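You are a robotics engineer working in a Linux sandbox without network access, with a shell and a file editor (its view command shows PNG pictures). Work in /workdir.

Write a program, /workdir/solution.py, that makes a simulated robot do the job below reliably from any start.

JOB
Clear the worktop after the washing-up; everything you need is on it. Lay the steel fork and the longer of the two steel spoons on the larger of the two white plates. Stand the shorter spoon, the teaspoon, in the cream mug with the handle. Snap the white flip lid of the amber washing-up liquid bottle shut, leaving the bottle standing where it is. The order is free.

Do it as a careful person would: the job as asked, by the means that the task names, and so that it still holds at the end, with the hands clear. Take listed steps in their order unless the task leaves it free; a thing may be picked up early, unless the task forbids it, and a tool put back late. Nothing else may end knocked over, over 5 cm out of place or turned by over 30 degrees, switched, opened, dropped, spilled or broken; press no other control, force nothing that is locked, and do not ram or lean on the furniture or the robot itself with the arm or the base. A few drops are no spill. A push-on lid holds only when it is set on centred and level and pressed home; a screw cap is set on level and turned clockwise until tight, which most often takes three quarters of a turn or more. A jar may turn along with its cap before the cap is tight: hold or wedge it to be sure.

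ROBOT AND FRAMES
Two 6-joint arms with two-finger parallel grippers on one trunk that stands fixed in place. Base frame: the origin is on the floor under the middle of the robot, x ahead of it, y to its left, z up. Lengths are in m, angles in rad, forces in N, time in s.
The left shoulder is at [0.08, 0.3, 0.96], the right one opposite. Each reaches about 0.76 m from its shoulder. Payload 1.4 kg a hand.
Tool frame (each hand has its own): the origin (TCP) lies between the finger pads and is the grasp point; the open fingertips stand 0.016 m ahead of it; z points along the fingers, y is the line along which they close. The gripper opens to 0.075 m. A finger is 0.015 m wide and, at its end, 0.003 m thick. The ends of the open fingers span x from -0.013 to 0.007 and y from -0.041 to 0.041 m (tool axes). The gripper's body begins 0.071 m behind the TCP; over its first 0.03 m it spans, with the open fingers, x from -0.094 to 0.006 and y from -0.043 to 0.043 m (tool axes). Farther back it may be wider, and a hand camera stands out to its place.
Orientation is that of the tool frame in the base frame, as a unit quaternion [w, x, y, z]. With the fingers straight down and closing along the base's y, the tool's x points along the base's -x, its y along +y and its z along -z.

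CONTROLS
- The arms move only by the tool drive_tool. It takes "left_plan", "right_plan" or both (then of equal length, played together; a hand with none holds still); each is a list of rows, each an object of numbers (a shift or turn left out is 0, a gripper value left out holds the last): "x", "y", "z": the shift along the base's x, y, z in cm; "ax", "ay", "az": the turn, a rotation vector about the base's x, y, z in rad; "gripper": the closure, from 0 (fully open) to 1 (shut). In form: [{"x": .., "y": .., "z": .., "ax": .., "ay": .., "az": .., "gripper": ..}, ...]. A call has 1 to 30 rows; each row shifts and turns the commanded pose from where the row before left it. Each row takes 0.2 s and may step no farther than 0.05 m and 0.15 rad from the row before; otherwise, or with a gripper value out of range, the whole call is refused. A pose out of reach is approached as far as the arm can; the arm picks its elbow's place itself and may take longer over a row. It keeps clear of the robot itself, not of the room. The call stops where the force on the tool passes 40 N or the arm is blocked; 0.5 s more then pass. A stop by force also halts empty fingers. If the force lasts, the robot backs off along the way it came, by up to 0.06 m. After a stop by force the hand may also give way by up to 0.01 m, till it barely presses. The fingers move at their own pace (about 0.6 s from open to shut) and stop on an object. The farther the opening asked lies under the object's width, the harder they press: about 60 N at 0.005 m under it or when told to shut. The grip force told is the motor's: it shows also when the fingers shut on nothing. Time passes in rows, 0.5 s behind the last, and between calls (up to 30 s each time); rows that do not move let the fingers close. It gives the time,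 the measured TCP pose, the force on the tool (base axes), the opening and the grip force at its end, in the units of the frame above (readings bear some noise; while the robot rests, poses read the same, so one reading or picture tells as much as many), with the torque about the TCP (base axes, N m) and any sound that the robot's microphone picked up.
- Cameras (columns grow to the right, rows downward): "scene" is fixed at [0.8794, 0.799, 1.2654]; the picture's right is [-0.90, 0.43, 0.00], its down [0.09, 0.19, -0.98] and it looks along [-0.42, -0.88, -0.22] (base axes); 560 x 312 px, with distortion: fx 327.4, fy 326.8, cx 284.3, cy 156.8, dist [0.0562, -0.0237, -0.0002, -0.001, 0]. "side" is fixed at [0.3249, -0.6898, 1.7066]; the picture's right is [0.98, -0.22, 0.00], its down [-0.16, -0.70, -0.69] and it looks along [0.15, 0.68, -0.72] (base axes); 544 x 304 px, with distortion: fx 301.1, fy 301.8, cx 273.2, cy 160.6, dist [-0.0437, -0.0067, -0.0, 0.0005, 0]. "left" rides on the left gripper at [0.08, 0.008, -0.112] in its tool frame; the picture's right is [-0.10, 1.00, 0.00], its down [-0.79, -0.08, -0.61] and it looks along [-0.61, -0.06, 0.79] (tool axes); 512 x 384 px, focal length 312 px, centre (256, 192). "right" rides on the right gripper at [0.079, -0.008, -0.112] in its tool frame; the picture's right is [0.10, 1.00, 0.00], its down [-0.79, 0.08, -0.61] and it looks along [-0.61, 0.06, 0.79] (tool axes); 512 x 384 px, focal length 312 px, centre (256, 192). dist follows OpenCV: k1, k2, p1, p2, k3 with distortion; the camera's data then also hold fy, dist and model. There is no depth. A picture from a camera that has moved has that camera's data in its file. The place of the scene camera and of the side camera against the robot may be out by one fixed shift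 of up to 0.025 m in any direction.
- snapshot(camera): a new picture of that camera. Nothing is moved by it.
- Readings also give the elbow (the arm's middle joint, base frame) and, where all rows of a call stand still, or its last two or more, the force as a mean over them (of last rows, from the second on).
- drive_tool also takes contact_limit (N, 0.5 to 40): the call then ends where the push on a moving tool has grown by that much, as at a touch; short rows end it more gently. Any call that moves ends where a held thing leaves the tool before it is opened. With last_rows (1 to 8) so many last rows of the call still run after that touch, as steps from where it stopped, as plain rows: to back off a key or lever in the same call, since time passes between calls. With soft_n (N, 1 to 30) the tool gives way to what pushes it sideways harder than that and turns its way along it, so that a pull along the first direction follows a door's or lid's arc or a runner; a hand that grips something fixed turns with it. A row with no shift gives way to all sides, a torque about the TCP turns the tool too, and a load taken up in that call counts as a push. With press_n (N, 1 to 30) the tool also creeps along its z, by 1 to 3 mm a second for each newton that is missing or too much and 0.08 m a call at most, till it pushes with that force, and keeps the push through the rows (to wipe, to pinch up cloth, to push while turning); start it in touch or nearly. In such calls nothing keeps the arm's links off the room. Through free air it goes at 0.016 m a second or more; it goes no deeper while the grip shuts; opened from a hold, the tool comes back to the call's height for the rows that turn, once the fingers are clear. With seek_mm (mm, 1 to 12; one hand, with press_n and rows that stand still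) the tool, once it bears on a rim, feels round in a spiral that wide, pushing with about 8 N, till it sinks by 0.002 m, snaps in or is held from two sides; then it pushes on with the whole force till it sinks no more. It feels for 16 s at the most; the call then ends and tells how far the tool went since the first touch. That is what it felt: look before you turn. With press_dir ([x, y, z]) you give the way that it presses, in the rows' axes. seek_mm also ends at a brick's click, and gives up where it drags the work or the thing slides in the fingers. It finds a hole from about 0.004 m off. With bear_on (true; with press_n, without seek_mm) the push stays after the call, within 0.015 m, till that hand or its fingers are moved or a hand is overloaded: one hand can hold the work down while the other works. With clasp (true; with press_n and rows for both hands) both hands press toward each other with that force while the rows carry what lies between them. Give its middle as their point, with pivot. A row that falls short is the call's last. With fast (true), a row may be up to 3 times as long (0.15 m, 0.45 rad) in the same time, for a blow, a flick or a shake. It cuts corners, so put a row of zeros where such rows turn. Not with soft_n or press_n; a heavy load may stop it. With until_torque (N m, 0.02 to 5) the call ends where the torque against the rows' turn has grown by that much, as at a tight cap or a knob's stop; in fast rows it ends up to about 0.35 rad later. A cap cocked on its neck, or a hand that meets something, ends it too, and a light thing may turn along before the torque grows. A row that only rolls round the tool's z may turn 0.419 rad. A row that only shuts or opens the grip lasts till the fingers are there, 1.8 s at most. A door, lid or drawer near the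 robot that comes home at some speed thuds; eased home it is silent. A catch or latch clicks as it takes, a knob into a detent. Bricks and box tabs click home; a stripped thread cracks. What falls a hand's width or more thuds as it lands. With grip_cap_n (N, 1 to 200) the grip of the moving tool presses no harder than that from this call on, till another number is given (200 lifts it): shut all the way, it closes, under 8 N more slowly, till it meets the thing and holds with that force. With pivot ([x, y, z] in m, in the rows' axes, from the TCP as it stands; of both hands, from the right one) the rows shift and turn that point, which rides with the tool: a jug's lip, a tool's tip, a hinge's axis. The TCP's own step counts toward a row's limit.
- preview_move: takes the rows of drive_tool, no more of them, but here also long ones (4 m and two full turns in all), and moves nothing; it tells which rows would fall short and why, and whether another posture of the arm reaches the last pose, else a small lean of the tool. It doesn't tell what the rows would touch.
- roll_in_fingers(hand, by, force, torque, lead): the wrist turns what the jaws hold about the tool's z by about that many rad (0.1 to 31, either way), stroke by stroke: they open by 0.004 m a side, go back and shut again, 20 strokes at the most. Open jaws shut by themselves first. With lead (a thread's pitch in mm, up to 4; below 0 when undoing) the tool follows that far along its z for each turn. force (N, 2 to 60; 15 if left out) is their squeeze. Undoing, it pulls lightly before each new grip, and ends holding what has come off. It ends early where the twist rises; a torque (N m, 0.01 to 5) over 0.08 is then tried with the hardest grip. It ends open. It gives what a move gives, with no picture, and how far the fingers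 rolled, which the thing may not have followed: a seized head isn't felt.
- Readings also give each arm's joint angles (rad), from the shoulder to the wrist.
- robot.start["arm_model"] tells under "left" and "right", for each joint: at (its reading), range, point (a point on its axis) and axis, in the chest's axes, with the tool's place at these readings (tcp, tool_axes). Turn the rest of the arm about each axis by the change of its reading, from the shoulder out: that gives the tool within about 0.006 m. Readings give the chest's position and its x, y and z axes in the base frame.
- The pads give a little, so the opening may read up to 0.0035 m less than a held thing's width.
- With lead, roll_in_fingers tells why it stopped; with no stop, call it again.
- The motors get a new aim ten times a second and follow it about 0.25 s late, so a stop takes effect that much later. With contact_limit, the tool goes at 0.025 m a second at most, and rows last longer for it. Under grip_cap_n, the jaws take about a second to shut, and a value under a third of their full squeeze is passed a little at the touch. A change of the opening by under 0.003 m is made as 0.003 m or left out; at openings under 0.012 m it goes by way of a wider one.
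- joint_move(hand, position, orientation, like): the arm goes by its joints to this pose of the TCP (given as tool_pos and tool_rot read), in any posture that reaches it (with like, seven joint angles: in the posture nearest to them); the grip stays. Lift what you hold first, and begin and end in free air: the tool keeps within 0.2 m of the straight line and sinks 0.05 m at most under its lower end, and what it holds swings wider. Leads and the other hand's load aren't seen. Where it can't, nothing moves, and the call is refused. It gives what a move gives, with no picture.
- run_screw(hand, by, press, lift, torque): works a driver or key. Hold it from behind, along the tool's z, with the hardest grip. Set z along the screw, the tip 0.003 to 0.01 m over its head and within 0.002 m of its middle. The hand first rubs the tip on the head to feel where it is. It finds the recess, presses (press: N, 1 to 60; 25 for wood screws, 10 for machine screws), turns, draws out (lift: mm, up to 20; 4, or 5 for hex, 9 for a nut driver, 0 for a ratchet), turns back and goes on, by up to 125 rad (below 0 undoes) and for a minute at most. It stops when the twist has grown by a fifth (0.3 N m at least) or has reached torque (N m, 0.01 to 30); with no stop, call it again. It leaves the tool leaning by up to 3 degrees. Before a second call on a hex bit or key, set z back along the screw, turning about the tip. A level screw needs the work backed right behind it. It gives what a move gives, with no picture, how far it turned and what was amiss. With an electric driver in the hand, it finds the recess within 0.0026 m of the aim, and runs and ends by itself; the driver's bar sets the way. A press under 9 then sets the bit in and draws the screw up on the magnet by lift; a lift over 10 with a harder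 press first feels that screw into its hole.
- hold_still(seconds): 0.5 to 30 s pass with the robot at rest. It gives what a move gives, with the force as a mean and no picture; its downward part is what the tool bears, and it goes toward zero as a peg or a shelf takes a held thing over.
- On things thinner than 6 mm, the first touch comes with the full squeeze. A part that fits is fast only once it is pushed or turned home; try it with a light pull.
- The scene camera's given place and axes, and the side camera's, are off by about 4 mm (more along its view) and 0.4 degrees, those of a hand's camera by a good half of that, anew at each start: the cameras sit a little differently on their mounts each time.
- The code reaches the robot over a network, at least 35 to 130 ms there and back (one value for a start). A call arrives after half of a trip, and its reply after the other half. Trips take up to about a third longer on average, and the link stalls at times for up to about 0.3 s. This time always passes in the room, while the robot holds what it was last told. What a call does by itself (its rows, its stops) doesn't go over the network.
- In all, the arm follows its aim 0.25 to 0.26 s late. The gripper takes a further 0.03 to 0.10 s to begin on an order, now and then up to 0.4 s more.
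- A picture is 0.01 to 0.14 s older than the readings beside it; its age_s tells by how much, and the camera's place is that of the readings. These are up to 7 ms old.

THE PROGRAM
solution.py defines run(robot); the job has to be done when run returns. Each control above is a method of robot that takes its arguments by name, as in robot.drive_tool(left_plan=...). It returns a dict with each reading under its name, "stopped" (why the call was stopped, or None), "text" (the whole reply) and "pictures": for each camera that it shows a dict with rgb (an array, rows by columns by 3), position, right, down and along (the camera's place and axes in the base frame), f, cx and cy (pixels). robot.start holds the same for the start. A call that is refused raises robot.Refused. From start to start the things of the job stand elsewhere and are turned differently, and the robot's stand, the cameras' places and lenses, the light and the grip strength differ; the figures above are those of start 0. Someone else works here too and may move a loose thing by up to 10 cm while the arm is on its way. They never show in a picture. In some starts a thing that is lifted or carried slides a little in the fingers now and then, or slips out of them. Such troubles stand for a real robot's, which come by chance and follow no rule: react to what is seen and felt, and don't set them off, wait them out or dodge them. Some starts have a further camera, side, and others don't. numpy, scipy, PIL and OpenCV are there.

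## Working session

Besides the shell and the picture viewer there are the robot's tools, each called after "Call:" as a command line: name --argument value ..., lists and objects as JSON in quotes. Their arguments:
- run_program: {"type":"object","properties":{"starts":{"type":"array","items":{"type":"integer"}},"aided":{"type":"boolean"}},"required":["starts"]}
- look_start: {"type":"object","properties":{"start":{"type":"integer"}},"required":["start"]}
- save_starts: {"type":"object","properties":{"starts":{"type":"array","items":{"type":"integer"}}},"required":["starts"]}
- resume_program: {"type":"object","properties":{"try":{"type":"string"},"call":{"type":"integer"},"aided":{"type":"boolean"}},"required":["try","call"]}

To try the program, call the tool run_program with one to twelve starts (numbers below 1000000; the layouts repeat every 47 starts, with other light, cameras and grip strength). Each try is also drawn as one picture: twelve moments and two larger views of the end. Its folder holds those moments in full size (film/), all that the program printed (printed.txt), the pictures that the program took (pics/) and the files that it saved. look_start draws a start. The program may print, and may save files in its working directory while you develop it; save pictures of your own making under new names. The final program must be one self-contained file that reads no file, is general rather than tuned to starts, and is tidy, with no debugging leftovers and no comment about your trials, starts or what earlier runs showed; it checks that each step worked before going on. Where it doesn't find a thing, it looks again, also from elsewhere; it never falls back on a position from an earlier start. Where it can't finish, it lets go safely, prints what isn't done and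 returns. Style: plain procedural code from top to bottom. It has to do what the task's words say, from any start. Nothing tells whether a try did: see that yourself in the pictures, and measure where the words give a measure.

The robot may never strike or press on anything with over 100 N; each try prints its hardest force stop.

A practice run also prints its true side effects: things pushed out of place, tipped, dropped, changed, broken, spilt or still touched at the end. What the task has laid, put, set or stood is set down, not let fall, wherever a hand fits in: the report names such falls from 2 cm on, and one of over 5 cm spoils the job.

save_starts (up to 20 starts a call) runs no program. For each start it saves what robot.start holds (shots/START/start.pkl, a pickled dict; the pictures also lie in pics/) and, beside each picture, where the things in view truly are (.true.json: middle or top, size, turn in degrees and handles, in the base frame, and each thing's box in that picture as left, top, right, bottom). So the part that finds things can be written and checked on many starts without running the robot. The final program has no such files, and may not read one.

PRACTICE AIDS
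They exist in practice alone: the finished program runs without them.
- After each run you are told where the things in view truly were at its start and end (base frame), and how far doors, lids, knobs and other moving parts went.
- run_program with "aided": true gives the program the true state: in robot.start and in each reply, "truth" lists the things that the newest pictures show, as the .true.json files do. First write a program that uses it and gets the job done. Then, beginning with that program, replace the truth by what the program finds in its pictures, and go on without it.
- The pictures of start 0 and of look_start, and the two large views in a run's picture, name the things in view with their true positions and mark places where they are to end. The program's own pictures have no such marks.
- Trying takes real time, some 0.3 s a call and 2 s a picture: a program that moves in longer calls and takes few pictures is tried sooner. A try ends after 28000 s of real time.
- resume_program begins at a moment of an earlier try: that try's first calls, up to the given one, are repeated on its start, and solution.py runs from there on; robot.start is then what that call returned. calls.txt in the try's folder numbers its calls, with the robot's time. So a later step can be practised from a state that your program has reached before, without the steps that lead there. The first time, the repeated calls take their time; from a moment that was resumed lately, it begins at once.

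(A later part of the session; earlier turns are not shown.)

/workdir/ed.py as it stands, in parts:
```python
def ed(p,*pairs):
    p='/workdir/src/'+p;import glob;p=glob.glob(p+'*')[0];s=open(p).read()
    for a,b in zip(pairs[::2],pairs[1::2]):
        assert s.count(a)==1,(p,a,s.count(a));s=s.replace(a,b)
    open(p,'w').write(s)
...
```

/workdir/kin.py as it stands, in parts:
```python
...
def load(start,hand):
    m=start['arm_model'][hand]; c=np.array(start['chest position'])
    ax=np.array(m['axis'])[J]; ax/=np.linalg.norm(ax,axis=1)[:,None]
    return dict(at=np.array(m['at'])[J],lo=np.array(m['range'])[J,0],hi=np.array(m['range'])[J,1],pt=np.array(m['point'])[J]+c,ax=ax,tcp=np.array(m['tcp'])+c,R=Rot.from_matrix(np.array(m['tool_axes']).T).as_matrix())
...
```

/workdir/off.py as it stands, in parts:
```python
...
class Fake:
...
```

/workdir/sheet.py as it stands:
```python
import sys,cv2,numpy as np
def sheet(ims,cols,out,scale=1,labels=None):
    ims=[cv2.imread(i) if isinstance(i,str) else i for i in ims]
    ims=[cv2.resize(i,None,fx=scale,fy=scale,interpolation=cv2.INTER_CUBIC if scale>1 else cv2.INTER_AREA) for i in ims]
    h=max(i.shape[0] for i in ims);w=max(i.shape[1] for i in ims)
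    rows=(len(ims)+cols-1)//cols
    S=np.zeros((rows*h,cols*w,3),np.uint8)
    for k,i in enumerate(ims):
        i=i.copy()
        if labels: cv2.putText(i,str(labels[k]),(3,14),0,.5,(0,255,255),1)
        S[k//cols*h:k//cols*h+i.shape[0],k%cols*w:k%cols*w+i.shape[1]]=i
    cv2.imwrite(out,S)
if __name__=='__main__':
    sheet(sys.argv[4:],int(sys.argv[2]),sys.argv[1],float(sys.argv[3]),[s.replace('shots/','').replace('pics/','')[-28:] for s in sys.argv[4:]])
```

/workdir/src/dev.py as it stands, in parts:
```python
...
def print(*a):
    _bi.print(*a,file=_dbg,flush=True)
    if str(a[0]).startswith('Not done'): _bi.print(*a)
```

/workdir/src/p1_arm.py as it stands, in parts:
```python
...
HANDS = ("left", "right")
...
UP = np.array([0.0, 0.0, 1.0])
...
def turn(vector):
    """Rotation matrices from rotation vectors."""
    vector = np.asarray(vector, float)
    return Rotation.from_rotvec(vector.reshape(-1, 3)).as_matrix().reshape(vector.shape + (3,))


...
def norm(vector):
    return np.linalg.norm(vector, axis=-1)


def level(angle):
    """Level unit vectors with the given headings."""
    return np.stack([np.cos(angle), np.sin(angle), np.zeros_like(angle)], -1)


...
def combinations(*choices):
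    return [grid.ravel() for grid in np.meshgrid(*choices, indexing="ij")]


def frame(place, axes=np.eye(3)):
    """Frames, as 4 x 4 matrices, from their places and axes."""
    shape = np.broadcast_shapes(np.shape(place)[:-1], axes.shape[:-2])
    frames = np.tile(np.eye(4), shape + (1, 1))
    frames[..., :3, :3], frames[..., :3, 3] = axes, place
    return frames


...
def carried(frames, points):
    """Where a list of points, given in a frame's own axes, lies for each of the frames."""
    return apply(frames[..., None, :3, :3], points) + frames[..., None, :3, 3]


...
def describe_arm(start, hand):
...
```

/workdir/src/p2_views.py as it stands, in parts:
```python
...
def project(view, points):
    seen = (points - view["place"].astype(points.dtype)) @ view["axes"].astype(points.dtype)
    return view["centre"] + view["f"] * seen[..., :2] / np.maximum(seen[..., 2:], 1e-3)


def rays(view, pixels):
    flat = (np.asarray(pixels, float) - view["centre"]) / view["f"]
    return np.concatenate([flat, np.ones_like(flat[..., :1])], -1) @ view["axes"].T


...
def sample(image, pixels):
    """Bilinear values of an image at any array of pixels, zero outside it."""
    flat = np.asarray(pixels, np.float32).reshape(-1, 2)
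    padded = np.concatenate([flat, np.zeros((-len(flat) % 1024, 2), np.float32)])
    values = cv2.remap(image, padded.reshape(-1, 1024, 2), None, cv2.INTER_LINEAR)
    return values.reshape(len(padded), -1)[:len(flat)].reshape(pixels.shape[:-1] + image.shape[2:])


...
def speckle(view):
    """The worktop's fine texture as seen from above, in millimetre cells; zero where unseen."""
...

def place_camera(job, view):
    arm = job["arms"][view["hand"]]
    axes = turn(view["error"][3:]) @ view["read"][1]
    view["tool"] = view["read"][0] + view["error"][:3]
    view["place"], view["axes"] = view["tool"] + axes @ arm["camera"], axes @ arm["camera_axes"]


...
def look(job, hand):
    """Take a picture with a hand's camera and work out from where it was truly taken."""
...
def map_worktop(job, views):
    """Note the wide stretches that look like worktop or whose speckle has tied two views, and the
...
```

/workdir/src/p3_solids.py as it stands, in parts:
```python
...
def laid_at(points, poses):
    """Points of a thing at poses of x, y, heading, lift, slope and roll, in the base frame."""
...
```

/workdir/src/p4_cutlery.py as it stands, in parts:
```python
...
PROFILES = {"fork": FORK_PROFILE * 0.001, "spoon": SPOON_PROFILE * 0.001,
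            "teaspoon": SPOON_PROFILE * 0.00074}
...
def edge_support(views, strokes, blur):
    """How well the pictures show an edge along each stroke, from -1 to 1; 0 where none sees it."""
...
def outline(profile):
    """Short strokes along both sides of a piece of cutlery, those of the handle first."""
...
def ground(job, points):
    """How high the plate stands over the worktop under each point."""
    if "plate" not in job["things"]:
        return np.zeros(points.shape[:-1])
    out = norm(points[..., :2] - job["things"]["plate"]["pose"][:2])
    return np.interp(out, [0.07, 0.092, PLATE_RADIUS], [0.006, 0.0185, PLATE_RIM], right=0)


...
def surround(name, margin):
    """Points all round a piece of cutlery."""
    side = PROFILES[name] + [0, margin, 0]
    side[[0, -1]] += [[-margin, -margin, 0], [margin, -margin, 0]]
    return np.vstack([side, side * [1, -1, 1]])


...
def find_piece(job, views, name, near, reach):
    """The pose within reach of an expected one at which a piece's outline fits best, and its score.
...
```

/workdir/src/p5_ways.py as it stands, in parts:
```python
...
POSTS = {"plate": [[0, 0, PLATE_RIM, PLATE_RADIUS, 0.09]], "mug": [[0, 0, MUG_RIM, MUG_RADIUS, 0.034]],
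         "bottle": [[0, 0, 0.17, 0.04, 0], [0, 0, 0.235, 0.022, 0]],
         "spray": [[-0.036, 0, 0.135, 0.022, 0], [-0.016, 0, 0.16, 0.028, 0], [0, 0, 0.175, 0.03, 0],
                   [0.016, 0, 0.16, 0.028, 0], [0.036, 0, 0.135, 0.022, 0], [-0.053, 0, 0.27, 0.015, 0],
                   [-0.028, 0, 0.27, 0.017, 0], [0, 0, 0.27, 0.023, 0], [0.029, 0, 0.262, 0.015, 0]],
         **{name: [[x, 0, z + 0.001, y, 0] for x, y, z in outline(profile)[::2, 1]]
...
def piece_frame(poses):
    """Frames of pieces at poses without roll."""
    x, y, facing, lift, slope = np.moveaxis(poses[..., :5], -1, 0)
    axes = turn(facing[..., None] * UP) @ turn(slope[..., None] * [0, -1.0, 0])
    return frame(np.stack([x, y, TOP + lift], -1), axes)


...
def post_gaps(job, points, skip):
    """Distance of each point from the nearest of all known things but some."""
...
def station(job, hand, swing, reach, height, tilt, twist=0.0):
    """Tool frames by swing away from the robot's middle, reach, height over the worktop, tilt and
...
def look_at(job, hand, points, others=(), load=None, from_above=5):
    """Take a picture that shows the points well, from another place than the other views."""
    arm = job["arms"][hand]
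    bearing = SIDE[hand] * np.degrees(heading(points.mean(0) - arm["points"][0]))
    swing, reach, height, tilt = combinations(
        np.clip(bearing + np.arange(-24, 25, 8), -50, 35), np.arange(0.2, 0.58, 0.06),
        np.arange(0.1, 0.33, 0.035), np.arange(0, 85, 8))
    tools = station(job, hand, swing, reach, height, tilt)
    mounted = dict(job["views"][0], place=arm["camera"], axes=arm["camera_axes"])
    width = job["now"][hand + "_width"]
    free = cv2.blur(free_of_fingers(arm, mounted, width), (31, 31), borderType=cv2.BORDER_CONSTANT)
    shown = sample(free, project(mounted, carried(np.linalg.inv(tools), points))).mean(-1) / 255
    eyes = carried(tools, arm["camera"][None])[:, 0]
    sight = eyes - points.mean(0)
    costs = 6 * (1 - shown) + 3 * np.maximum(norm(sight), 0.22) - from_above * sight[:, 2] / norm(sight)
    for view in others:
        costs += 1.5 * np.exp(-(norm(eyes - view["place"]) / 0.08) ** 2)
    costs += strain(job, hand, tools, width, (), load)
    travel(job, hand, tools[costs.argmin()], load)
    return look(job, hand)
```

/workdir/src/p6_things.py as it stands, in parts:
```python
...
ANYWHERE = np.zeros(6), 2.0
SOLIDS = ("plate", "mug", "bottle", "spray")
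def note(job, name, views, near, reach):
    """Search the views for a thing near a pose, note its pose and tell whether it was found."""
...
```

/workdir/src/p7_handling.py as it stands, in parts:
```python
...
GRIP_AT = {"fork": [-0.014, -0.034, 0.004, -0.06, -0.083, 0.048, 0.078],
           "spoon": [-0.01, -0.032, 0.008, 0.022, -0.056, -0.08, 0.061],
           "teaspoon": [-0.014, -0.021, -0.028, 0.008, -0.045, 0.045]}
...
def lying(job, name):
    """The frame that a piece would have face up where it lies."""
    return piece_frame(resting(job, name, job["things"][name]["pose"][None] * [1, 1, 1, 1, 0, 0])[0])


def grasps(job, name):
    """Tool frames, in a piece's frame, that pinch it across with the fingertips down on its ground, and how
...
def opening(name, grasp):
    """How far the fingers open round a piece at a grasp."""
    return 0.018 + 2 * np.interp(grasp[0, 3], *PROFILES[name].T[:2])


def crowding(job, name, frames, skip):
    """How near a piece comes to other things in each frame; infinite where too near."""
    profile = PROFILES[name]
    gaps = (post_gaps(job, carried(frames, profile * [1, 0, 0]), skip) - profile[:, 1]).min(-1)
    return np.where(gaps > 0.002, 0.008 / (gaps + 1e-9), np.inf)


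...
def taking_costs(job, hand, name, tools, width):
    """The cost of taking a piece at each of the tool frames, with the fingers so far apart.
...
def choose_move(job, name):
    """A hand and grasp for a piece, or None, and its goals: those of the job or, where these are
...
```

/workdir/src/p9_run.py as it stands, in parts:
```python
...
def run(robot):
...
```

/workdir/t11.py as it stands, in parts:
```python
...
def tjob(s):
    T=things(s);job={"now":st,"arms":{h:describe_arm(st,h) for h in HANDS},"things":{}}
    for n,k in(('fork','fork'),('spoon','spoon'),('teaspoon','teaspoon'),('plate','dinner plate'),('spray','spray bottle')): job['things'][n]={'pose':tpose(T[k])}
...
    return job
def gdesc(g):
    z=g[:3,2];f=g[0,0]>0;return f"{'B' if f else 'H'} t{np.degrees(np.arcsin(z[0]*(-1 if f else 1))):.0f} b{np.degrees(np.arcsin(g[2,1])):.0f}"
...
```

View /workdir/v/a.png

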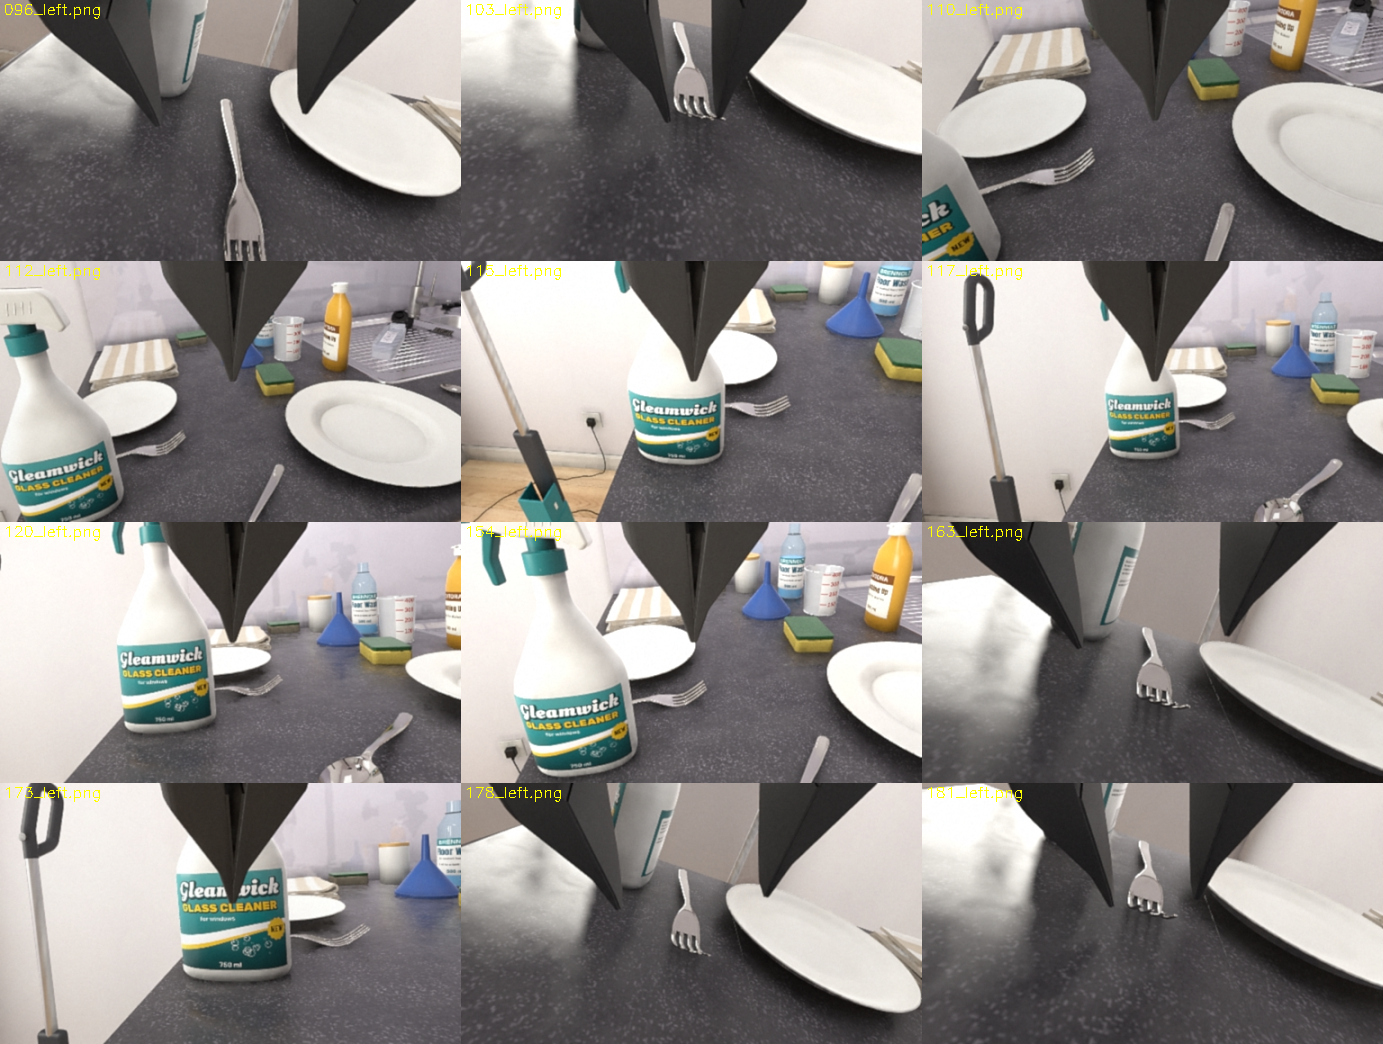

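```bash
cd /workdir && export OMP_NUM_THREADS=1 OPENBLAS_NUM_THREADS=1 && cat t11.py | head -30 && cat > t56.py <<'E'
import off
from off import *
from t11 import tjob
job=tjob(46)
job.update(missed=[],front=.36)
edge=.37
vars(off).update(on_worktop=lambda job,p,m:((p[...,0]>edge+.015)&(p[...,0]<edge+.225)&(ground(job,p)==0)))
for pose in ([0.585,0.351,np.radians(-59),0,0,0],[0.572,0.35,np.radians(-87),0,0,0],[0.572,0.365,np.radians(-87),0,0,0],[0.60,0.35,np.radians(-110),0,0,0],[0.62,0.32,np.radians(-110),0,0,0]):
    job['things']['fork']['pose']=np.array(pose)
    t0=time.time();c,g,t=choose_move(job,'fork');print(pose,c and (c[0],gdesc(c[1])),t,round(time.time()-t0,1))
E
python t56.py; cat src/p3_solids.py; grep -n "look_at\|station(" src/p*.py
```

```text
from off import *
import off
from t7 import lid,mugc
from t5 import tpose
st=pickle.load(open('shots/0/start.pkl','rb'))
def tjob(s):
    T=things(s);job={"now":st,"arms":{h:describe_arm(st,h) for h in HANDS},"things":{}}
    for n,k in(('fork','fork'),('spoon','spoon'),('teaspoon','teaspoon'),('plate','dinner plate'),('spray','spray bottle')): job['things'][n]={'pose':tpose(T[k])}
    m=np.r_[mugc(T)[:2],np.radians(T['mug']['yaw']),0,0,0]
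    job['things']['mug']={'pose':m,'handle':laid_at(MUG_HANDLE,m)[-1:]};job['things']['bottle']={'pose':np.r_[lid(T)[0][:2],0,0,0,0]}
    return job
def gdesc(g):
    z=g[:3,2];f=g[0,0]>0;return f"{'B' if f else 'H'} t{np.degrees(np.arcsin(z[0]*(-1 if f else 1))):.0f} b{np.degrees(np.arcsin(g[2,1])):.0f}"
if __name__=='__main__':
  for s in (map(int,sys.argv[1:]) if sys.argv[1:] else range(37)):
    job=tjob(s);o=f'{s}';t0=time.time()
    for n in ('spoon','fork','teaspoon'):
        G=mug_goals(job,n) if n=='teaspoon' else plate_goals(job,n)
        P,C=plans(job,n,G);i,j=np.unravel_index(C.argmin(),C.shape);b=P[i]
        o+=f" | {b[0][0]} {gdesc(b[1])} {C.min():.1f}" if b else ' | none'
    print(o,round(time.time()-t0))


# ---------------------------------------------------------------- finding plate, mug and bottles

ROLL_AXIS = 0.009
PLATE_RADIUS, PLATE_RIM = 0.135, 0.024
MUG_RADIUS, MUG_RIM, MUG_FLOOR = 0.04, 0.096, 0.007
BOTTLE_SECTIONS = [(0.015, 0.038, 0.026), (0.115, 0.038, 0.026), (0.128, 0.038, 0.026),
                   (0.14, 0.037, 0.025), (0.156, 0.032, 0.022), (0.172, 0.021, 0.016)]
# Colour and tint of each thing and points of its silhouette: angle from the side that faces the camera
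# in degrees, height, and the long and the short radius there.
SILHOUETTES = {
    "plate": ("white", "lighter", [(a, PLATE_RIM, PLATE_RADIUS, PLATE_RADIUS) for a in range(0, 360, 10)]),
    "mug": ("cream", "yellower", [(a, MUG_RIM, MUG_RADIUS, MUG_RADIUS) for a in range(90, 271, 20)]
            + [(a, z, MUG_RADIUS, MUG_RADIUS) for a in (-80, 80) for z in (0.015, 0.04, 0.06, 0.085)]
            + [(a, 0.003, 0.038, 0.038) for a in range(-60, 61, 20)]),
    "bottle": ("amber", "yellower", [(a, *section) for a in (-90, 90) for section in BOTTLE_SECTIONS]
               + [(a, 0.004, 0.037, 0.025) for a in (-40, 0, 40)])}
MUG_HANDLE = np.array([[0.058, 0, 0.03], [0.07, 0, 0.045], [0.072, 0, 0.06], [0.06, 0, 0.078]])
SPRAY_LABEL = np.array([[0.055 * np.sin(a), -0.029 * np.cos(a), z] for a in np.linspace(-1, 1, 7)
                        for z in (0.012, 0.022, 0.055, 0.094)])


def in_batches(score, settings):
    """The scores of many parameter sets, worked out a few hundred at a time."""
    return np.concatenate([score(some) for some in np.array_split(settings, len(settings) // 500 + 1)])


def climb(score, starts, steps, rounds):
    """Improve each of several parameter sets by trying steps in one or two parameters at a time."""
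    moves = np.stack(combinations(*[[0, -1, 1] if step else [0] for step in steps]), -1)
    moves = moves[np.abs(moves).sum(-1) <= 2] * steps
    for _ in range(rounds):
        tried = starts[:, None] + moves
        scores = in_batches(score, tried.reshape(-1, len(steps))).reshape(len(starts), -1)
        starts = tried[np.arange(len(starts)), scores.argmax(-1)]
        if not scores.argmax(-1).any():
            break
    return starts, scores.max(-1)


def laid_at(points, poses):
    """Points of a thing at poses of x, y, heading, lift, slope and roll, in the base frame."""
    x, y, facing, lift, slope, roll = (np.float32(column).reshape(column.shape + (1,) * (points.ndim - 1))
                                       for column in np.moveaxis(poses, -1, 0))
    along, across, height = np.moveaxis(np.float32(points - ROLL_AXIS * UP), -1, 0)
    across, height = across * np.cos(roll) - height * np.sin(roll), across * np.sin(roll) + height * np.cos(roll)
    cos, sin = np.cos(facing), np.sin(facing)
    return np.stack([x + along * cos - across * sin, y + along * sin + across * cos,
                     TOP + ROLL_AXIS + lift + height + slope * along], -1)


def flat_poses(places, facings):
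    return np.column_stack([places[:, :2], facings, np.zeros((len(places), 3))])


def colour_share(views, colour, points):
    """How often each point is seen in a colour, near views counting most; 0 where none sees it."""
    total, weight = 0, 1.0
    for view in views:
        pixels, nearness = project(view, points), norm(points - np.float32(view["place"])) ** -2
        total += nearness * sample(colour_map(view, colour), pixels)
        weight += nearness * sample(view["free"], pixels)
    return total / weight


def silhouette_scores(views, name, poses, band, by_tint=False):
    """How much of a thing's silhouette has its colour or tint inside and not outside, at each pose."""
    colour = SILHOUETTES[name][1 if by_tint else 0]
    angle, height, long, short = np.transpose(SILHOUETTES[name][2])
    middles, total, weight = laid_at(height[:, None] * UP, poses), 0, 1.0
    for view in views:
        sight = view["place"] - middles[:, :1]
        from_below = (TOP + height > view["place"][2]) & (angle > 90)
        out = heading(sight) + np.radians(np.where(from_below, 180 - angle, angle))
        radius = np.hypot(long * np.cos(out - poses[:, 2:3]), short * np.sin(out - poses[:, 2:3]))
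        inner, outer = (project(view, middles + (radius + step)[..., None] * level(out))
                        for step in (-band, band))
        seen = (sample(view["free"], inner) & sample(view["free"], outer) == 255) / norm(sight) ** 2
        inside, outside = sample(colour_map(view, colour), np.stack([inner, outer])) / 255
        total += seen * np.clip(inside - outside, -1, 1)
        weight += seen
    return (total / weight).mean(-1)


def poses_near(near, reach, facings):
    """Poses on a centimetre grid within reach of a place."""
    spots = map_points(TOP, 0.01).reshape(-1, 3)[:, :2]
    spots = spots[norm(spots - near[:2]) < reach]
    pick, facing = combinations(np.arange(len(spots)), facings)
    return flat_poses(spots[pick], facing)


def refine_solid(views, name, poses, by_tint=False):
    """The best poses near the given ones, and their scores."""
    for band in (0.006, 0.003, 0.002):
        steps = band / 3 * np.array([1, 1, 100 * (name == "bottle"), 0, 0, 0])
        poses, scores = climb(lambda tried: silhouette_scores(views, name, tried, band, by_tint), poses, steps, 8)
    return poses, scores


def find_solid(views, name, near, reach):
    """The pose within reach of a place at which a thing's silhouette fits best, and its score."""
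    poses = poses_near(near, reach, np.radians([0, 60, 120] if name == "bottle" else [0]))
    best = np.argsort(-in_batches(lambda some: silhouette_scores(views, name, some, 0.01), poses))[:8]
    poses, scores = refine_solid(views, name, poses[best])
    return poses[scores.argmax()], scores.max()


def find_mug_handle(views, mug):
    """The places round the mug that its handle may take up, as far as the views tell."""
    poses = mug + np.linspace(0, 2 * np.pi, 48, endpoint=False)[:, None] * [0, 0, 1, 0, 0, 0]
    handles = laid_at(MUG_HANDLE, poses)
    shares = colour_share(views, "cream", handles).mean(-1)
    return handles[shares >= 0.8 * shares.max(), -1]


def find_spray(views):
    """Pose of the spray bottle, known by its teal label, and its score."""
    def scores_at(tried):
        return colour_share(views, "teal", laid_at(SPRAY_LABEL, tried)).mean(-1)
    poses = poses_near(np.zeros(2), 2.0, np.radians([-135, -90, -45]))
    best = in_batches(scores_at, poses).argmax()
    poses, scores = climb(scores_at, poses[[best]], [0.003, 0.003, 0.1, 0, 0, 0], 8)
    return poses[0], scores[0]
src/p5_ways.py:81:def station(job, hand, swing, reach, height, tilt, twist=0.0):
src/p5_ways.py:109:        station(job, hand, swing, reach, height, 280 * height - 18)]))
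src/p5_ways.py:125:    rest = station(job, hand, 35, 0.2, 0.15, 20)
src/p5_ways.py:134:def look_at(job, hand, points, others=(), load=None, from_above=5):
src/p5_ways.py:141:    tools = station(job, hand, swing, reach, height, tilt)
src/p6_things.py:54:                travel(job, hand, station(job, hand, *settings))
src/p6_things.py:110:        views.append(look_at(job, hand, np.r_[near[:2], TOP] + (0.09 + 0.02 * attempt) * around, views, load))
src/p6_things.py:119:    view = look_at(job, hand, landmarks(name, pose), load=load)
src/p7_handling.py:272:        views.append(look_at(job, hand, landmarks("mug", mug["pose"]) + 0.02 * UP, views))
src/p8_lid.py:69:            views.append(look_at(job, each, points, views, from_above=1))
src/p9_run.py:17:        move_to(job, hand, station(job, hand, swing, 0.2, 0.13, 10), 0.03)Traceback (most recent call last):
  File "/workdir/t56.py", line 4, in <module>
    job=tjob(46)
  File "/workdir/t11.py", line 8, in tjob
    for n,k in(('fork','fork'),('spoon','spoon'),('teaspoon','teaspoon'),('plate','dinner plate'),('spray','spray bottle')): job['things'][n]={'pose':tpose(T[k])}
                                                                                                                                                            ~^^^
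KeyError: 'fork'
```

Call:
save_starts --starts '[37,38,39,40,41,42,43,44,45,46]'

```text
shots/37: start.pkl, pics/000_scene.true.json, pics/000_right.true.json, pics/000_left.true.json, pics/000_side.true.json
shots/38: start.pkl, pics/000_scene.true.json, pics/000_right.true.json, pics/000_left.true.json, pics/000_side.true.json
shots/39: start.pkl, pics/000_scene.true.json, pics/000_right.true.json, pics/000_left.true.json, pics/000_side.true.json
shots/40: start.pkl, pics/000_scene.true.json, pics/000_right.true.json, pics/000_left.true.json, pics/000_side.true.json
shots/41: start.pkl, pics/000_scene.true.json, pics/000_right.true.json, pics/000_left.true.json, pics/000_side.true.json
shots/42: start.pkl, pics/000_scene.true.json, pics/000_right.true.json, pics/000_left.true.json, pics/000_side.true.json
shots/43: start.pkl, pics/000_scene.true.json, pics/000_right.true.json, pics/000_left.true.json, pics/000_side.true.json
shots/44: start.pkl, pics/000_scene.true.json, pics/000_right.true.json, pics/000_left.true.json, pics/000_side.true.json
shots/45: start.pkl, pics/000_scene.true.json, pics/000_right.true.json, pics/000_left.true.json, pics/000_side.true.json
shots/46: start.pkl, pics/000_scene.true.json, pics/000_right.true.json, pics/000_left.true.json, pics/000_side.true.json
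```

```bash
cd /workdir && export OMP_NUM_THREADS=1 OPENBLAS_NUM_THREADS=1 && cat summ.py | head -20 && ls shots | tr '\n' ' ' && python t56.py
```

```text
import json,glob,pickle,sys,os
import numpy as np
def things(s):
    T={}
    for f in glob.glob(f'shots/{s}/pics/*.true.json'):
        for t in json.load(open(f))['things']:
            if 'centre' in t: T[t['name']]=t
    return T
if __name__=='__main__':
  for s in sorted(int(x) for x in os.listdir('shots')):
    if s<int(sys.argv[1]): continue
    T=things(s)
    st=pickle.load(open(f'shots/{s}/start.pkl','rb'))
    o=f"{s} {len(st['pictures'])} "
    for n,k in [('dinner plate','P'),('fork','F'),('spoon','S'),('teaspoon','T'),('mug','M'),('spray bottle','Sp'),('flip lid of the washing-up liquid','L')]:
        t=T.get(n)
        if t: o+=f"{k}({t['centre'][0]*100:.0f},{t['centre'][1]*100:.0f},{t.get('yaw',np.degrees(np.arctan2(*t.get('axis',[0,0])[1::-1]))):.0f}) "
    print(o,np.round(st['left_tool_pos'],2),np.round(st['right_tool_pos'],2),T.get('flip lid of the washing-up liquid',{}).get('now'))
0 1 10 11 12 13 14 15 16 17 18 19 2 20 21 22 23 24 25 26 27 28 29 3 30 31 32 33 34 35 36 37 38 39 4 40 41 42 43 44 45 46 5 6 7 8 9 [0.585, 0.351, np.float64(-1.0297442586766545), 0, 0, 0] None None 3.8
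[0.572, 0.35, np.float64(-1.5184364492350666), 0, 0, 0] ('left', 'B t40 b-22 s58') plate 3.7
[0.572, 0.365, np.float64(-1.5184364492350666), 0, 0, 0] ('left', 'B t30 b-15 s81') None 3.7
[0.6, 0.35, np.float64(-1.9198621771937625), 0, 0, 0] ('left', 'B t40 b-4 s4') plate 0.6
[0.62, 0.32, np.float64(-1.9198621771937625), 0, 0, 0] ('left', 'B t30 b-15 s4') plate 0.8
```

```bash
cd /workdir && export OMP_NUM_THREADS=1 OPENBLAS_NUM_THREADS=1 && cat > t57.py <<'E'
# random shifts: how often no grasp / hidden behind the spray bottle
import off
from off import *
from t11 import tjob
def cases(S,N):
    for s in S:
        job=tjob(s);job.update(missed=[]);W=job['things'];edge=W['spray']['pose'][0]-.13;rng=np.random.default_rng(s)
        for n in PROFILES:
            p0=W[n]['pose'].copy()
            for k in range(N):
                for _ in range(200):
                    p=p0+np.r_[rng.uniform(.04,.1)*level(np.float64(rng.uniform(0,6.3)))[:2],rng.uniform(-.55,.55),0,0,0];pts=laid_at(surround(n,.005),p)
                    if pts[:,0].min()>edge and (pts[:,0]<edge+np.where(pts[:,1]<W['spray']['pose'][1]-.45,.22,.3)).all() and norm(pts[:,:2]-W['spray']['pose'][:2]-[.21,-.048]).min()>.1 and crowding(job,n,piece_frame(p[None]),(n,))[0]<2.5:
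                        W[n]['pose']=p;yield s,job,n,p;break
            W[n]['pose']=p0
def take(job,n):
    ch,aw=grasps(job,n);piece=lying(job,n)
    return min((aw+np.concatenate([taking_costs(job,h,n,piece@so,opening(n,so.mean(0))) for so in np.split(ch,len(GRIP_AT[n]))])).min() for h in HANDS)
def hidden(job,n,p):
    eye=np.array([.3,.25,1.2]);pts=laid_at(PROFILES[n]*[1,0,1],p);pts=np.linspace(pts[0],pts[-1],20)
    return (post_gaps({'things':{'spray':job['things']['spray']}},np.linspace(pts,eye,40),()).min(0)==0).mean()
if __name__=='__main__':
    R=[(s,n,p,take(job,n),hidden(job,n,p)) for s,job,n,p in cases(range(int(sys.argv[1]),47,2),10)]
    pickle.dump(R,open(f'mc{sys.argv[1]}.pkl','wb'))
E
(timeout 560 python t57.py 0 & timeout 560 python t57.py 1; wait); python - <<'E'
import pickle,numpy as np
R=pickle.load(open('/workdir/mc0.pkl','rb'))+pickle.load(open('/workdir/mc1.pkl','rb'))
c=np.array([r[3] for r in R]);h=np.array([r[4] for r in R])
print(len(R),'no grasp',np.isinf(c).sum(),'cost>15',(c>15).sum(),'cost>8',(c>8).sum(),'hidden>.15',(h>.15).sum(),'hidden>.3',(h>.3).sum())
for r in R:
    if r[3]>12 or r[4]>.2: print(r[0],r[1],r[2][:2].round(3),int(np.degrees(r[2][2])),round(r[3],1),r[4])
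E
```

```text
1406 no grasp 1 cost>15 16 cost>8 17 hidden>.15 20 hidden>.3 9
22 fork [0.585 0.26 ] -60 23.1 0.0
32 fork [0.644 0.348] 100 21.3 0.05
36 spoon [0.466 0.463] 116 19.3 0.0
42 teaspoon [ 0.466 -0.276] -133 19.1 0.0
46 fork [0.543 0.323] -102 4.4 0.3
46 fork [0.573 0.336] -82 23.2 0.3
46 fork [0.592 0.332] -93 4.8 0.25
46 fork [0.562 0.351] -87 23.6 0.4
3 fork [0.566 0.161] -67 24.3 0.05
3 fork [0.54  0.195] -117 1.9 0.25
3 fork [0.532 0.21 ] -97 7.7 0.35
3 fork [0.615 0.15 ] -75 23.5 0.05
3 fork [0.587 0.209] -77 24.2 0.35
3 fork [0.585 0.186] -86 22.3 0.2
3 teaspoon [ 0.465 -0.277] 176 16.6 0.0
5 fork [0.552 0.33 ] -100 7.3 0.3
19 spoon [0.562 0.172] -74 24.0 0.1
21 fork [0.585 0.369] -112 6.0 0.4
21 fork [0.596 0.334] -84 23.5 0.25
21 fork [0.557 0.361] -113 5.8 0.45
21 fork [0.568 0.353] -76 24.9 0.4
27 spoon [0.578 0.517] -86 inf 0.55
27 spoon [0.532 0.464] -118 26.3 0.45
27 spoon [0.551 0.467] -90 7.2 0.4
```

```bash
cd /workdir && export OMP_NUM_THREADS=1 OPENBLAS_NUM_THREADS=1
cat > t58.py <<'E'
from off import *
import json
def rebuild(run,upto,W):
    f=f'{run}/rebuilt{upto}.pkl'
    if os.path.exists(f): return pickle.load(open(f,'rb'))
    s=int(run.split('start')[1]);r=Fake();r.start=pickle.load(open(f'shots/{s}/start.pkl','rb'))
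    job={"robot":r,"now":dict(r.start),"views":[],"ties":[],"things":{},"missed":[],"doubted":[],"arms":{h:describe_arm(r.start,h) for h in HANDS}}
    for p in sorted(glob.glob(run+'/pics/*.png')):
        k,h=os.path.basename(p)[:-4].split('_');k=int(k)
        if not 0<k<=upto: continue
        d=json.load(open(p[:-3]+'json'));d={a:np.array(b) for a,b in d.items()};d['rgb']=cv2.imread(p)[...,::-1]
        r.o={'pictures':{h:d}};job['now'][h+'_width']=W.get(k,0);look(job,h)['call']=k
    job['robot']=None
    for v in job['views']: del v['speckle'];v['derived']={}
    pickle.dump(job,open(f,'wb'));return job
job=rebuild('runs/038_start46',200,{96:.075,103:.024,163:.075,178:.075,181:.042})
V={v['call']:v for v in job['views']};S=job['views'][:12]
map_worktop(job,S)
for n in SOLIDS: note(job,n,S,*ANYWHERE)
for n in PROFILES: note(job,n,S,*ANYWHERE)
old=job['things'].pop('fork')['pose']
if __name__=='__main__':
  for ks in ([110,112,115],[110,112,115,117,120],[103,110,112,115],[103,110],[103,110,163],[154,156,158],[110,163,178]):
    p,s=find_piece(job,[V[k] for k in ks],'fork',old,.22);print(ks,p,np.degrees(p[2]).round(),round(s,2))
E
python t58.py
```

```text
note plate [ 0.501 -0.032  0.     0.     0.     0.   ] 0.73 v43+12
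note mug [ 0.51  -0.466  0.     0.     0.     0.   ] 0.41 v43+12
note bottle [ 0.737 -0.139  0.033  0.     0.     0.   ] 0.5 v43+12
note spray [ 0.503  0.4   -1.571  0.     0.     0.   ] 0.86 v43+12
note fork [ 0.572  0.266 -1.523 -0.     0.     0.06 ] 0.79 v43+12
note spoon [ 0.412  0.201  2.369 -0.     0.    -0.06 ] 0.71 v43+12
note teaspoon [ 0.507 -0.296  0.627 -0.     0.    -0.088] 0.74 v43+12
[110, 112, 115] [ 0.571  0.349 -1.487 -0.     0.    -0.004] -85.0 0.43
[110, 112, 115, 117, 120] [ 0.57   0.353  4.791 -0.     0.     0.024] 275.0 0.46
[103, 110, 112, 115] [0.57  0.353 4.78  0.    0.    0.   ] 274.0 0.45
[103, 110] [ 0.57   0.354 -1.499  0.     0.     0.   ] -86.0 0.54
[103, 110, 163] [ 0.571  0.354 -1.5   -0.     0.    -0.024] -86.0 0.53
[154, 156, 158] [ 0.57   0.352 -1.492  0.     0.     0.   ] -85.0 0.5
[110, 163, 178] [ 0.57   0.353 -1.505  0.     0.     0.   ] -86.0 0.53
```

```bash
cd /workdir && export OMP_NUM_THREADS=1 OPENBLAS_NUM_THREADS=1 && cat > t59.py <<'E'
from t58 import *
p=np.array([0.570,0.353,-1.5,0,0,0]);ims=[];ks=[103,110,163,181,190,192]
for k in ks:
    v=V[k];im=v['rgb'][...,::-1].copy()
    for a,b in project(v,laid_at(outline(PROFILES['fork']),p)): cv2.line(im,tuple(int(x) for x in a),tuple(int(x) for x in b),(0,0,255),1)
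    print(k,edge_support([v],laid_at(outline(PROFILES['fork']),p),1.5).reshape(2,-1).mean(-1))
    ims.append(im[::-1,::-1].copy())
sheet(ims,3,'v/a.png',0.9,[str(k) for k in ks])
for ks in ([190,192,194],[190,192,194,196,199]):
    p,s=find_piece(job,[V[k] for k in ks],'fork',p,.22);print(ks,p,np.degrees(p[2]).round(),round(s,2))
E
python t59.py | tail -8
```

```text
103 [0.602 0.417]
110 [0.182 0.716]
163 [0.521 0.375]
181 [0.531 0.386]
190 [0.07  0.244]
192 [-0.02   0.218]
[190, 192, 194] [ 0.583  0.354 -1.279 -0.     0.     0.024] -73.0 0.34
[190, 192, 194, 196, 199] [ 0.583  0.354 -1.276 -0.     0.     0.056] -73.0 0.42
```

View /workdir/v/a.png

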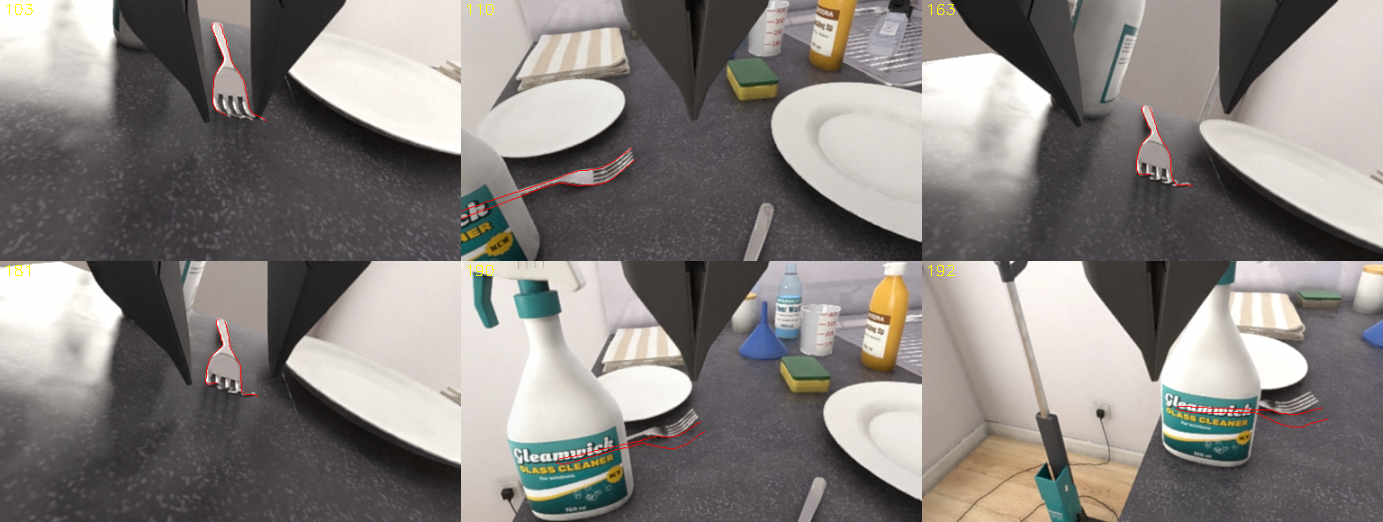

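```bash
cd /workdir && export OMP_NUM_THREADS=1 OPENBLAS_NUM_THREADS=1 && cat ed.py && cat > e70.py <<'E'
from ed import *
ed('p2','''    place_camera(job, view)
    speckle(view)
    views, tied = job["views"], 0
''','''    place_camera(job, view)
    sights = rays(view, np.dstack(np.indices(rgb.shape[:2])[::-1]))
    view["free"][hidden(job, view["place"], view["place"] + sights)] = 0
    speckle(view)
    views, tied = job["views"], 0
''')
ed('p5','''def look_at(job, hand, points, others=(), load=None, from_above=5):
    """Take a picture that shows the points well, from another place than the other views."""
''','''def hidden(job, eyes, points):
    """Tell whether the tall spray bottle stands between each eye and point."""
    ways = points - eyes
    hits = np.zeros(ways.shape[:-1], bool)
    for post in POSTS["spray"] if "spray" in job["things"] else []:
        top = laid_at(np.array(post[:3]), job["things"]["spray"]["pose"]) - eyes
        share = (top * ways)[..., :2].sum(-1) / (norm(ways[..., :2]) ** 2 + 1e-9)
        away = top - np.clip(share, 0, 1)[..., None] * ways
        hits |= (norm(away[..., :2]) < post[3]) & (0 < away[..., 2]) & (away[..., 2] < post[2])
    return hits


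def look_at(job, hand, points, others=(), load=None, from_above=5):
    """Take a picture that shows the points well, from another place than the other views.
    To see behind the spray bottle, the hand may be twisted."""
''','''    swing, reach, height, tilt = combinations(
        np.clip(bearing + np.arange(-24, 25, 8), -50, 35), np.arange(0.2, 0.58, 0.06),
        np.arange(0.1, 0.33, 0.035), np.arange(0, 85, 8))
    tools = station(job, hand, swing, reach, height, tilt)
''','''    twists = [0, -40, 40, -80, 80] if hidden(job, arm["points"][0], points).any() else [0]
    tools = station(job, hand, *combinations(
        np.clip(bearing + np.arange(-24, 25, 8), -50, 35), np.arange(0.2, 0.58, 0.06),
        np.arange(0.1, 0.33, 0.035), np.arange(0, 85, 8), twists))
''','''    shown = sample(free, project(mounted, carried(np.linalg.inv(tools), points))).mean(-1) / 255
    eyes = carried(tools, arm["camera"][None])[:, 0]
''','''    eyes = carried(tools, arm["camera"][None])[:, 0]
    framed = sample(free, project(mounted, carried(np.linalg.inv(tools), points))) / 255
    shown = (framed * ~hidden(job, eyes[:, None], points)).mean(-1)
''')
E
python e70.py && cat > t60.py <<'E'
# skew study on hard cases
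import off
from off import *
from t11 import tjob
R=pickle.load(open('mc0.pkl','rb'))+pickle.load(open('mc1.pkl','rb'))
H=[(46,'fork',np.array([.57,.353,-1.5,0,0,0])),(46,'fork',np.array([.583,.354,-1.28,0,0,0])),(46,'fork',np.array([.585,.351,-1.03,0,0,0]))]+[r[:3] for r in R if r[3]>7]
def about(g,a):
    p=carried(g,np.array([[0,0,.005]]))[...,0,:]
    return frame(p,turn(np.asarray(a)[...,None]*UP))@frame(-p)@g
if __name__=='__main__':
 print(describe_arm(pickle.load(open('shots/0/start.pkl','rb')),'left')['points'][0])
 for s,n,p in H:
    job=tjob(s);job.update(missed=[]);job['things'][n]['pose']=p;ch,aw=grasps(job,n);piece=lying(job,n);o=f'{s} {n} {p[:2].round(2)} {np.degrees(p[2]):.0f}'
    for sk in (0,15,30,45):
        b=(np.inf,None)
        for sg in {sk,-sk}:
            c2=about(ch,np.radians(sg))
            for h in HANDS:
                c=aw+np.concatenate([taking_costs(job,h,n,piece@so,opening(n,so.mean(0))+.025*np.sin(np.radians(sk))) for so in np.split(c2,len(GRIP_AT[n]))])
                if c.min()<b[0]: b=(c.min(),gdesc(ch[c.argmin()]))
        o+=f' | {sk}: {b[0]:.1f} {b[1]}'
    print(o,flush=True)
E
python t60.py
```

```text
def ed(p,*pairs):
    p='/workdir/src/'+p;import glob;p=glob.glob(p+'*')[0];s=open(p).read()
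    for a,b in zip(pairs[::2],pairs[1::2]):
        assert s.count(a)==1,(p,a,s.count(a));s=s.replace(a,b)
    open(p,'w').write(s)
def fn(p,name,text):
    import glob,re;p=glob.glob('/workdir/src/'+p+'*')[0];s=open(p).read()
    i=s.index('def '+name+'(');m=re.search(r'\n\n\n\S',s[i:]);j=i+m.start()+1 if m else len(s)
    open(p,'w').write(s[:i]+text.strip('\n')+'\n'+s[j:] if text else s[:i]+s[j+2:])
[0.06  0.3   0.919]
46 fork [0.57 0.35] -86 | 0: 23.6 B t20 b-15 s79 | 15: 3.2 H t-20 b4 s7 | 30: 6.1 B t30 b-4 s79 | 45: 5.5 B t30 b0 s79
46 fork [0.58 0.35] -73 | 0: 25.4 B t10 b-22 s78 | 15: 24.3 B t40 b-22 s58 | 30: 3.0 H t-20 b9 s7 | 45: 3.3 B t40 b4 s4
46 fork [0.58 0.35] -59 | 0: inf None | 15: 24.7 B t10 b-22 s78 | 30: 24.4 B t20 b-22 s80 | 45: 2.9 H t-20 b9 s7
18 spoon [0.64 0.33] -81 | 0: 7.2 B t10 b-22 s20 | 15: 5.1 B t30 b-22 s6 | 30: 3.6 H t-20 b15 s-7 | 45: 2.0 B t40 b-4 s-11
22 fork [0.59 0.26] -61 | 0: 23.1 H t20 b15 s44 | 15: 4.0 B t10 b-15 s3 | 30: 2.8 H t30 b9 s4 | 45: 1.5 H t30 b0 s-15
32 fork [0.64 0.35] 101 | 0: 21.3 H t0 b-22 s-58 | 15: 6.9 H t40 b-22 s4 | 30: 4.1 B t-20 b15 s0 | 45: 2.6 H t40 b-9 s-15
36 spoon [0.47 0.46] 117 | 0: 19.3 B t0 b9 s-58 | 15: 7.7 B t10 b0 s-80 | 30: 7.2 H t40 b0 s-87 | 45: 6.9 H t40 b0 s-87
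42 teaspoon [ 0.47 -0.28] -134 | 0: 19.1 B t-0 b-15 s-47 | 15: 5.1 B t-0 b-4 s-30 | 30: 3.4 B t-10 b-9 s-18 | 45: 2.1 B t-10 b-4 s-17
46 fork [0.57 0.34] -82 | 0: 23.2 B t10 b-15 s78 | 15: 4.4 H t-20 b9 s7 | 30: 2.3 H t-20 b4 s7 | 45: 3.3 B t40 b9 s4
46 fork [0.56 0.35] -87 | 0: 23.6 B t30 b-15 s81 | 15: 3.4 H t-20 b4 s7 | 30: 6.0 B t30 b-4 s79 | 45: 5.5 B t30 b0 s79
3 fork [0.57 0.16] -67 | 0: 24.3 H t20 b22 s76 | 15: 5.5 B t10 b-15 s3 | 30: 3.1 H t30 b9 s4 | 45: 1.6 H t20 b4 s-14
3 fork [0.6  0.17] -71 | 0: 9.0 H t40 b9 s75 | 15: 6.9 B t20 b-22 s4 | 30: 5.8 H t-10 b22 s7 | 45: 3.2 H t-10 b15 s7
3 fork [0.53 0.21] -98 | 0: 7.7 B t10 b-9 s77 | 15: 5.1 H t-20 b0 s-10 | 30: 2.0 H t-20 b0 s7 | 45: 3.6 B t30 b9 s4
3 fork [0.61 0.15] -76 | 0: 23.5 H t40 b15 s75 | 15: 5.6 B t10 b-22 s3 | 30: 5.5 H t0 b22 s6 | 45: 3.1 H t30 b9 s4
3 fork [0.59 0.21] -78 | 0: 24.2 B t-10 b-15 s74 | 15: 23.7 B t20 b-22 s52 | 30: 3.5 H t-10 b15 s7 | 45: 2.5 H t-10 b9 s7
3 fork [0.59 0.19] -86 | 0: 22.3 B t-0 b-15 s46 | 15: 3.7 H t10 b15 s5 | 30: 2.5 H t-20 b9 s-10 | 45: 1.8 B t40 b0 s-13
3 teaspoon [ 0.46 -0.28] 176 | 0: 16.6 B t10 b0 s-13 | 15: 16.6 B t10 b0 s-13 | 30: 7.3 B t30 b4 s47 | 45: 5.5 B t30 b0 s47
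3 teaspoon [ 0.47 -0.38] 174 | 0: 7.8 B t20 b-22 s8 | 15: 16.8 B t40 b-9 s49 | 30: 16.1 B t40 b9 s49 | 45: 5.8 B t40 b0 s47
5 fork [0.55 0.33] -100 | 0: 7.3 H t-20 b4 s82 | 15: 2.1 H t-20 b0 s7 | 30: 4.4 B t40 b9 s4 | 45: 5.3 B t20 b0 s78
19 spoon [0.56 0.17] -74 | 0: 24.0 H t10 b22 s61 | 15: 4.7 B t10 b-15 s20 | 30: 3.6 H t20 b15 s24 | 45: 1.7 H t-10 b9 s-7
21 fork [0.6  0.33] -84 | 0: 23.5 B t-0 b-15 s76 | 15: 3.2 H t-20 b9 s-10 | 30: 2.2 H t-20 b4 s-10 | 45: 2.4 B t40 b0 s4
21 fork [0.57 0.35] -77 | 0: 24.9 B t20 b-22 s80 | 15: 23.1 H t-10 b15 s82 | 30: 3.6 H t-20 b4 s7 | 45: 5.9 B t30 b-4 s79
23 teaspoon [ 0.55 -0.13] -196 | 0: 7.6 B t40 b-22 s8 | 15: 7.7 B t40 b-4 s48 | 30: 5.1 H t-20 b0 s49 | 45: 4.4 H t-10 b-9 s11
27 spoon [0.58 0.52] -87 | 0: inf None | 15: inf None | 30: inf None | 45: inf None
27 spoon [0.53 0.46] -119 | 0: 26.3 B t40 b22 s67 | 15: 11.7 H t-20 b-9 s66 | 30: 24.8 H t-20 b22 s67 | 45: 10.8 H t-20 b9 s66
27 spoon [0.55 0.47] -91 | 0: 7.2 H t-20 b4 s65 | 15: 5.6 H t-20 b0 s64 | 30: 9.0 B t40 b9 s63 | 45: 9.9 B t30 b9 s63
```

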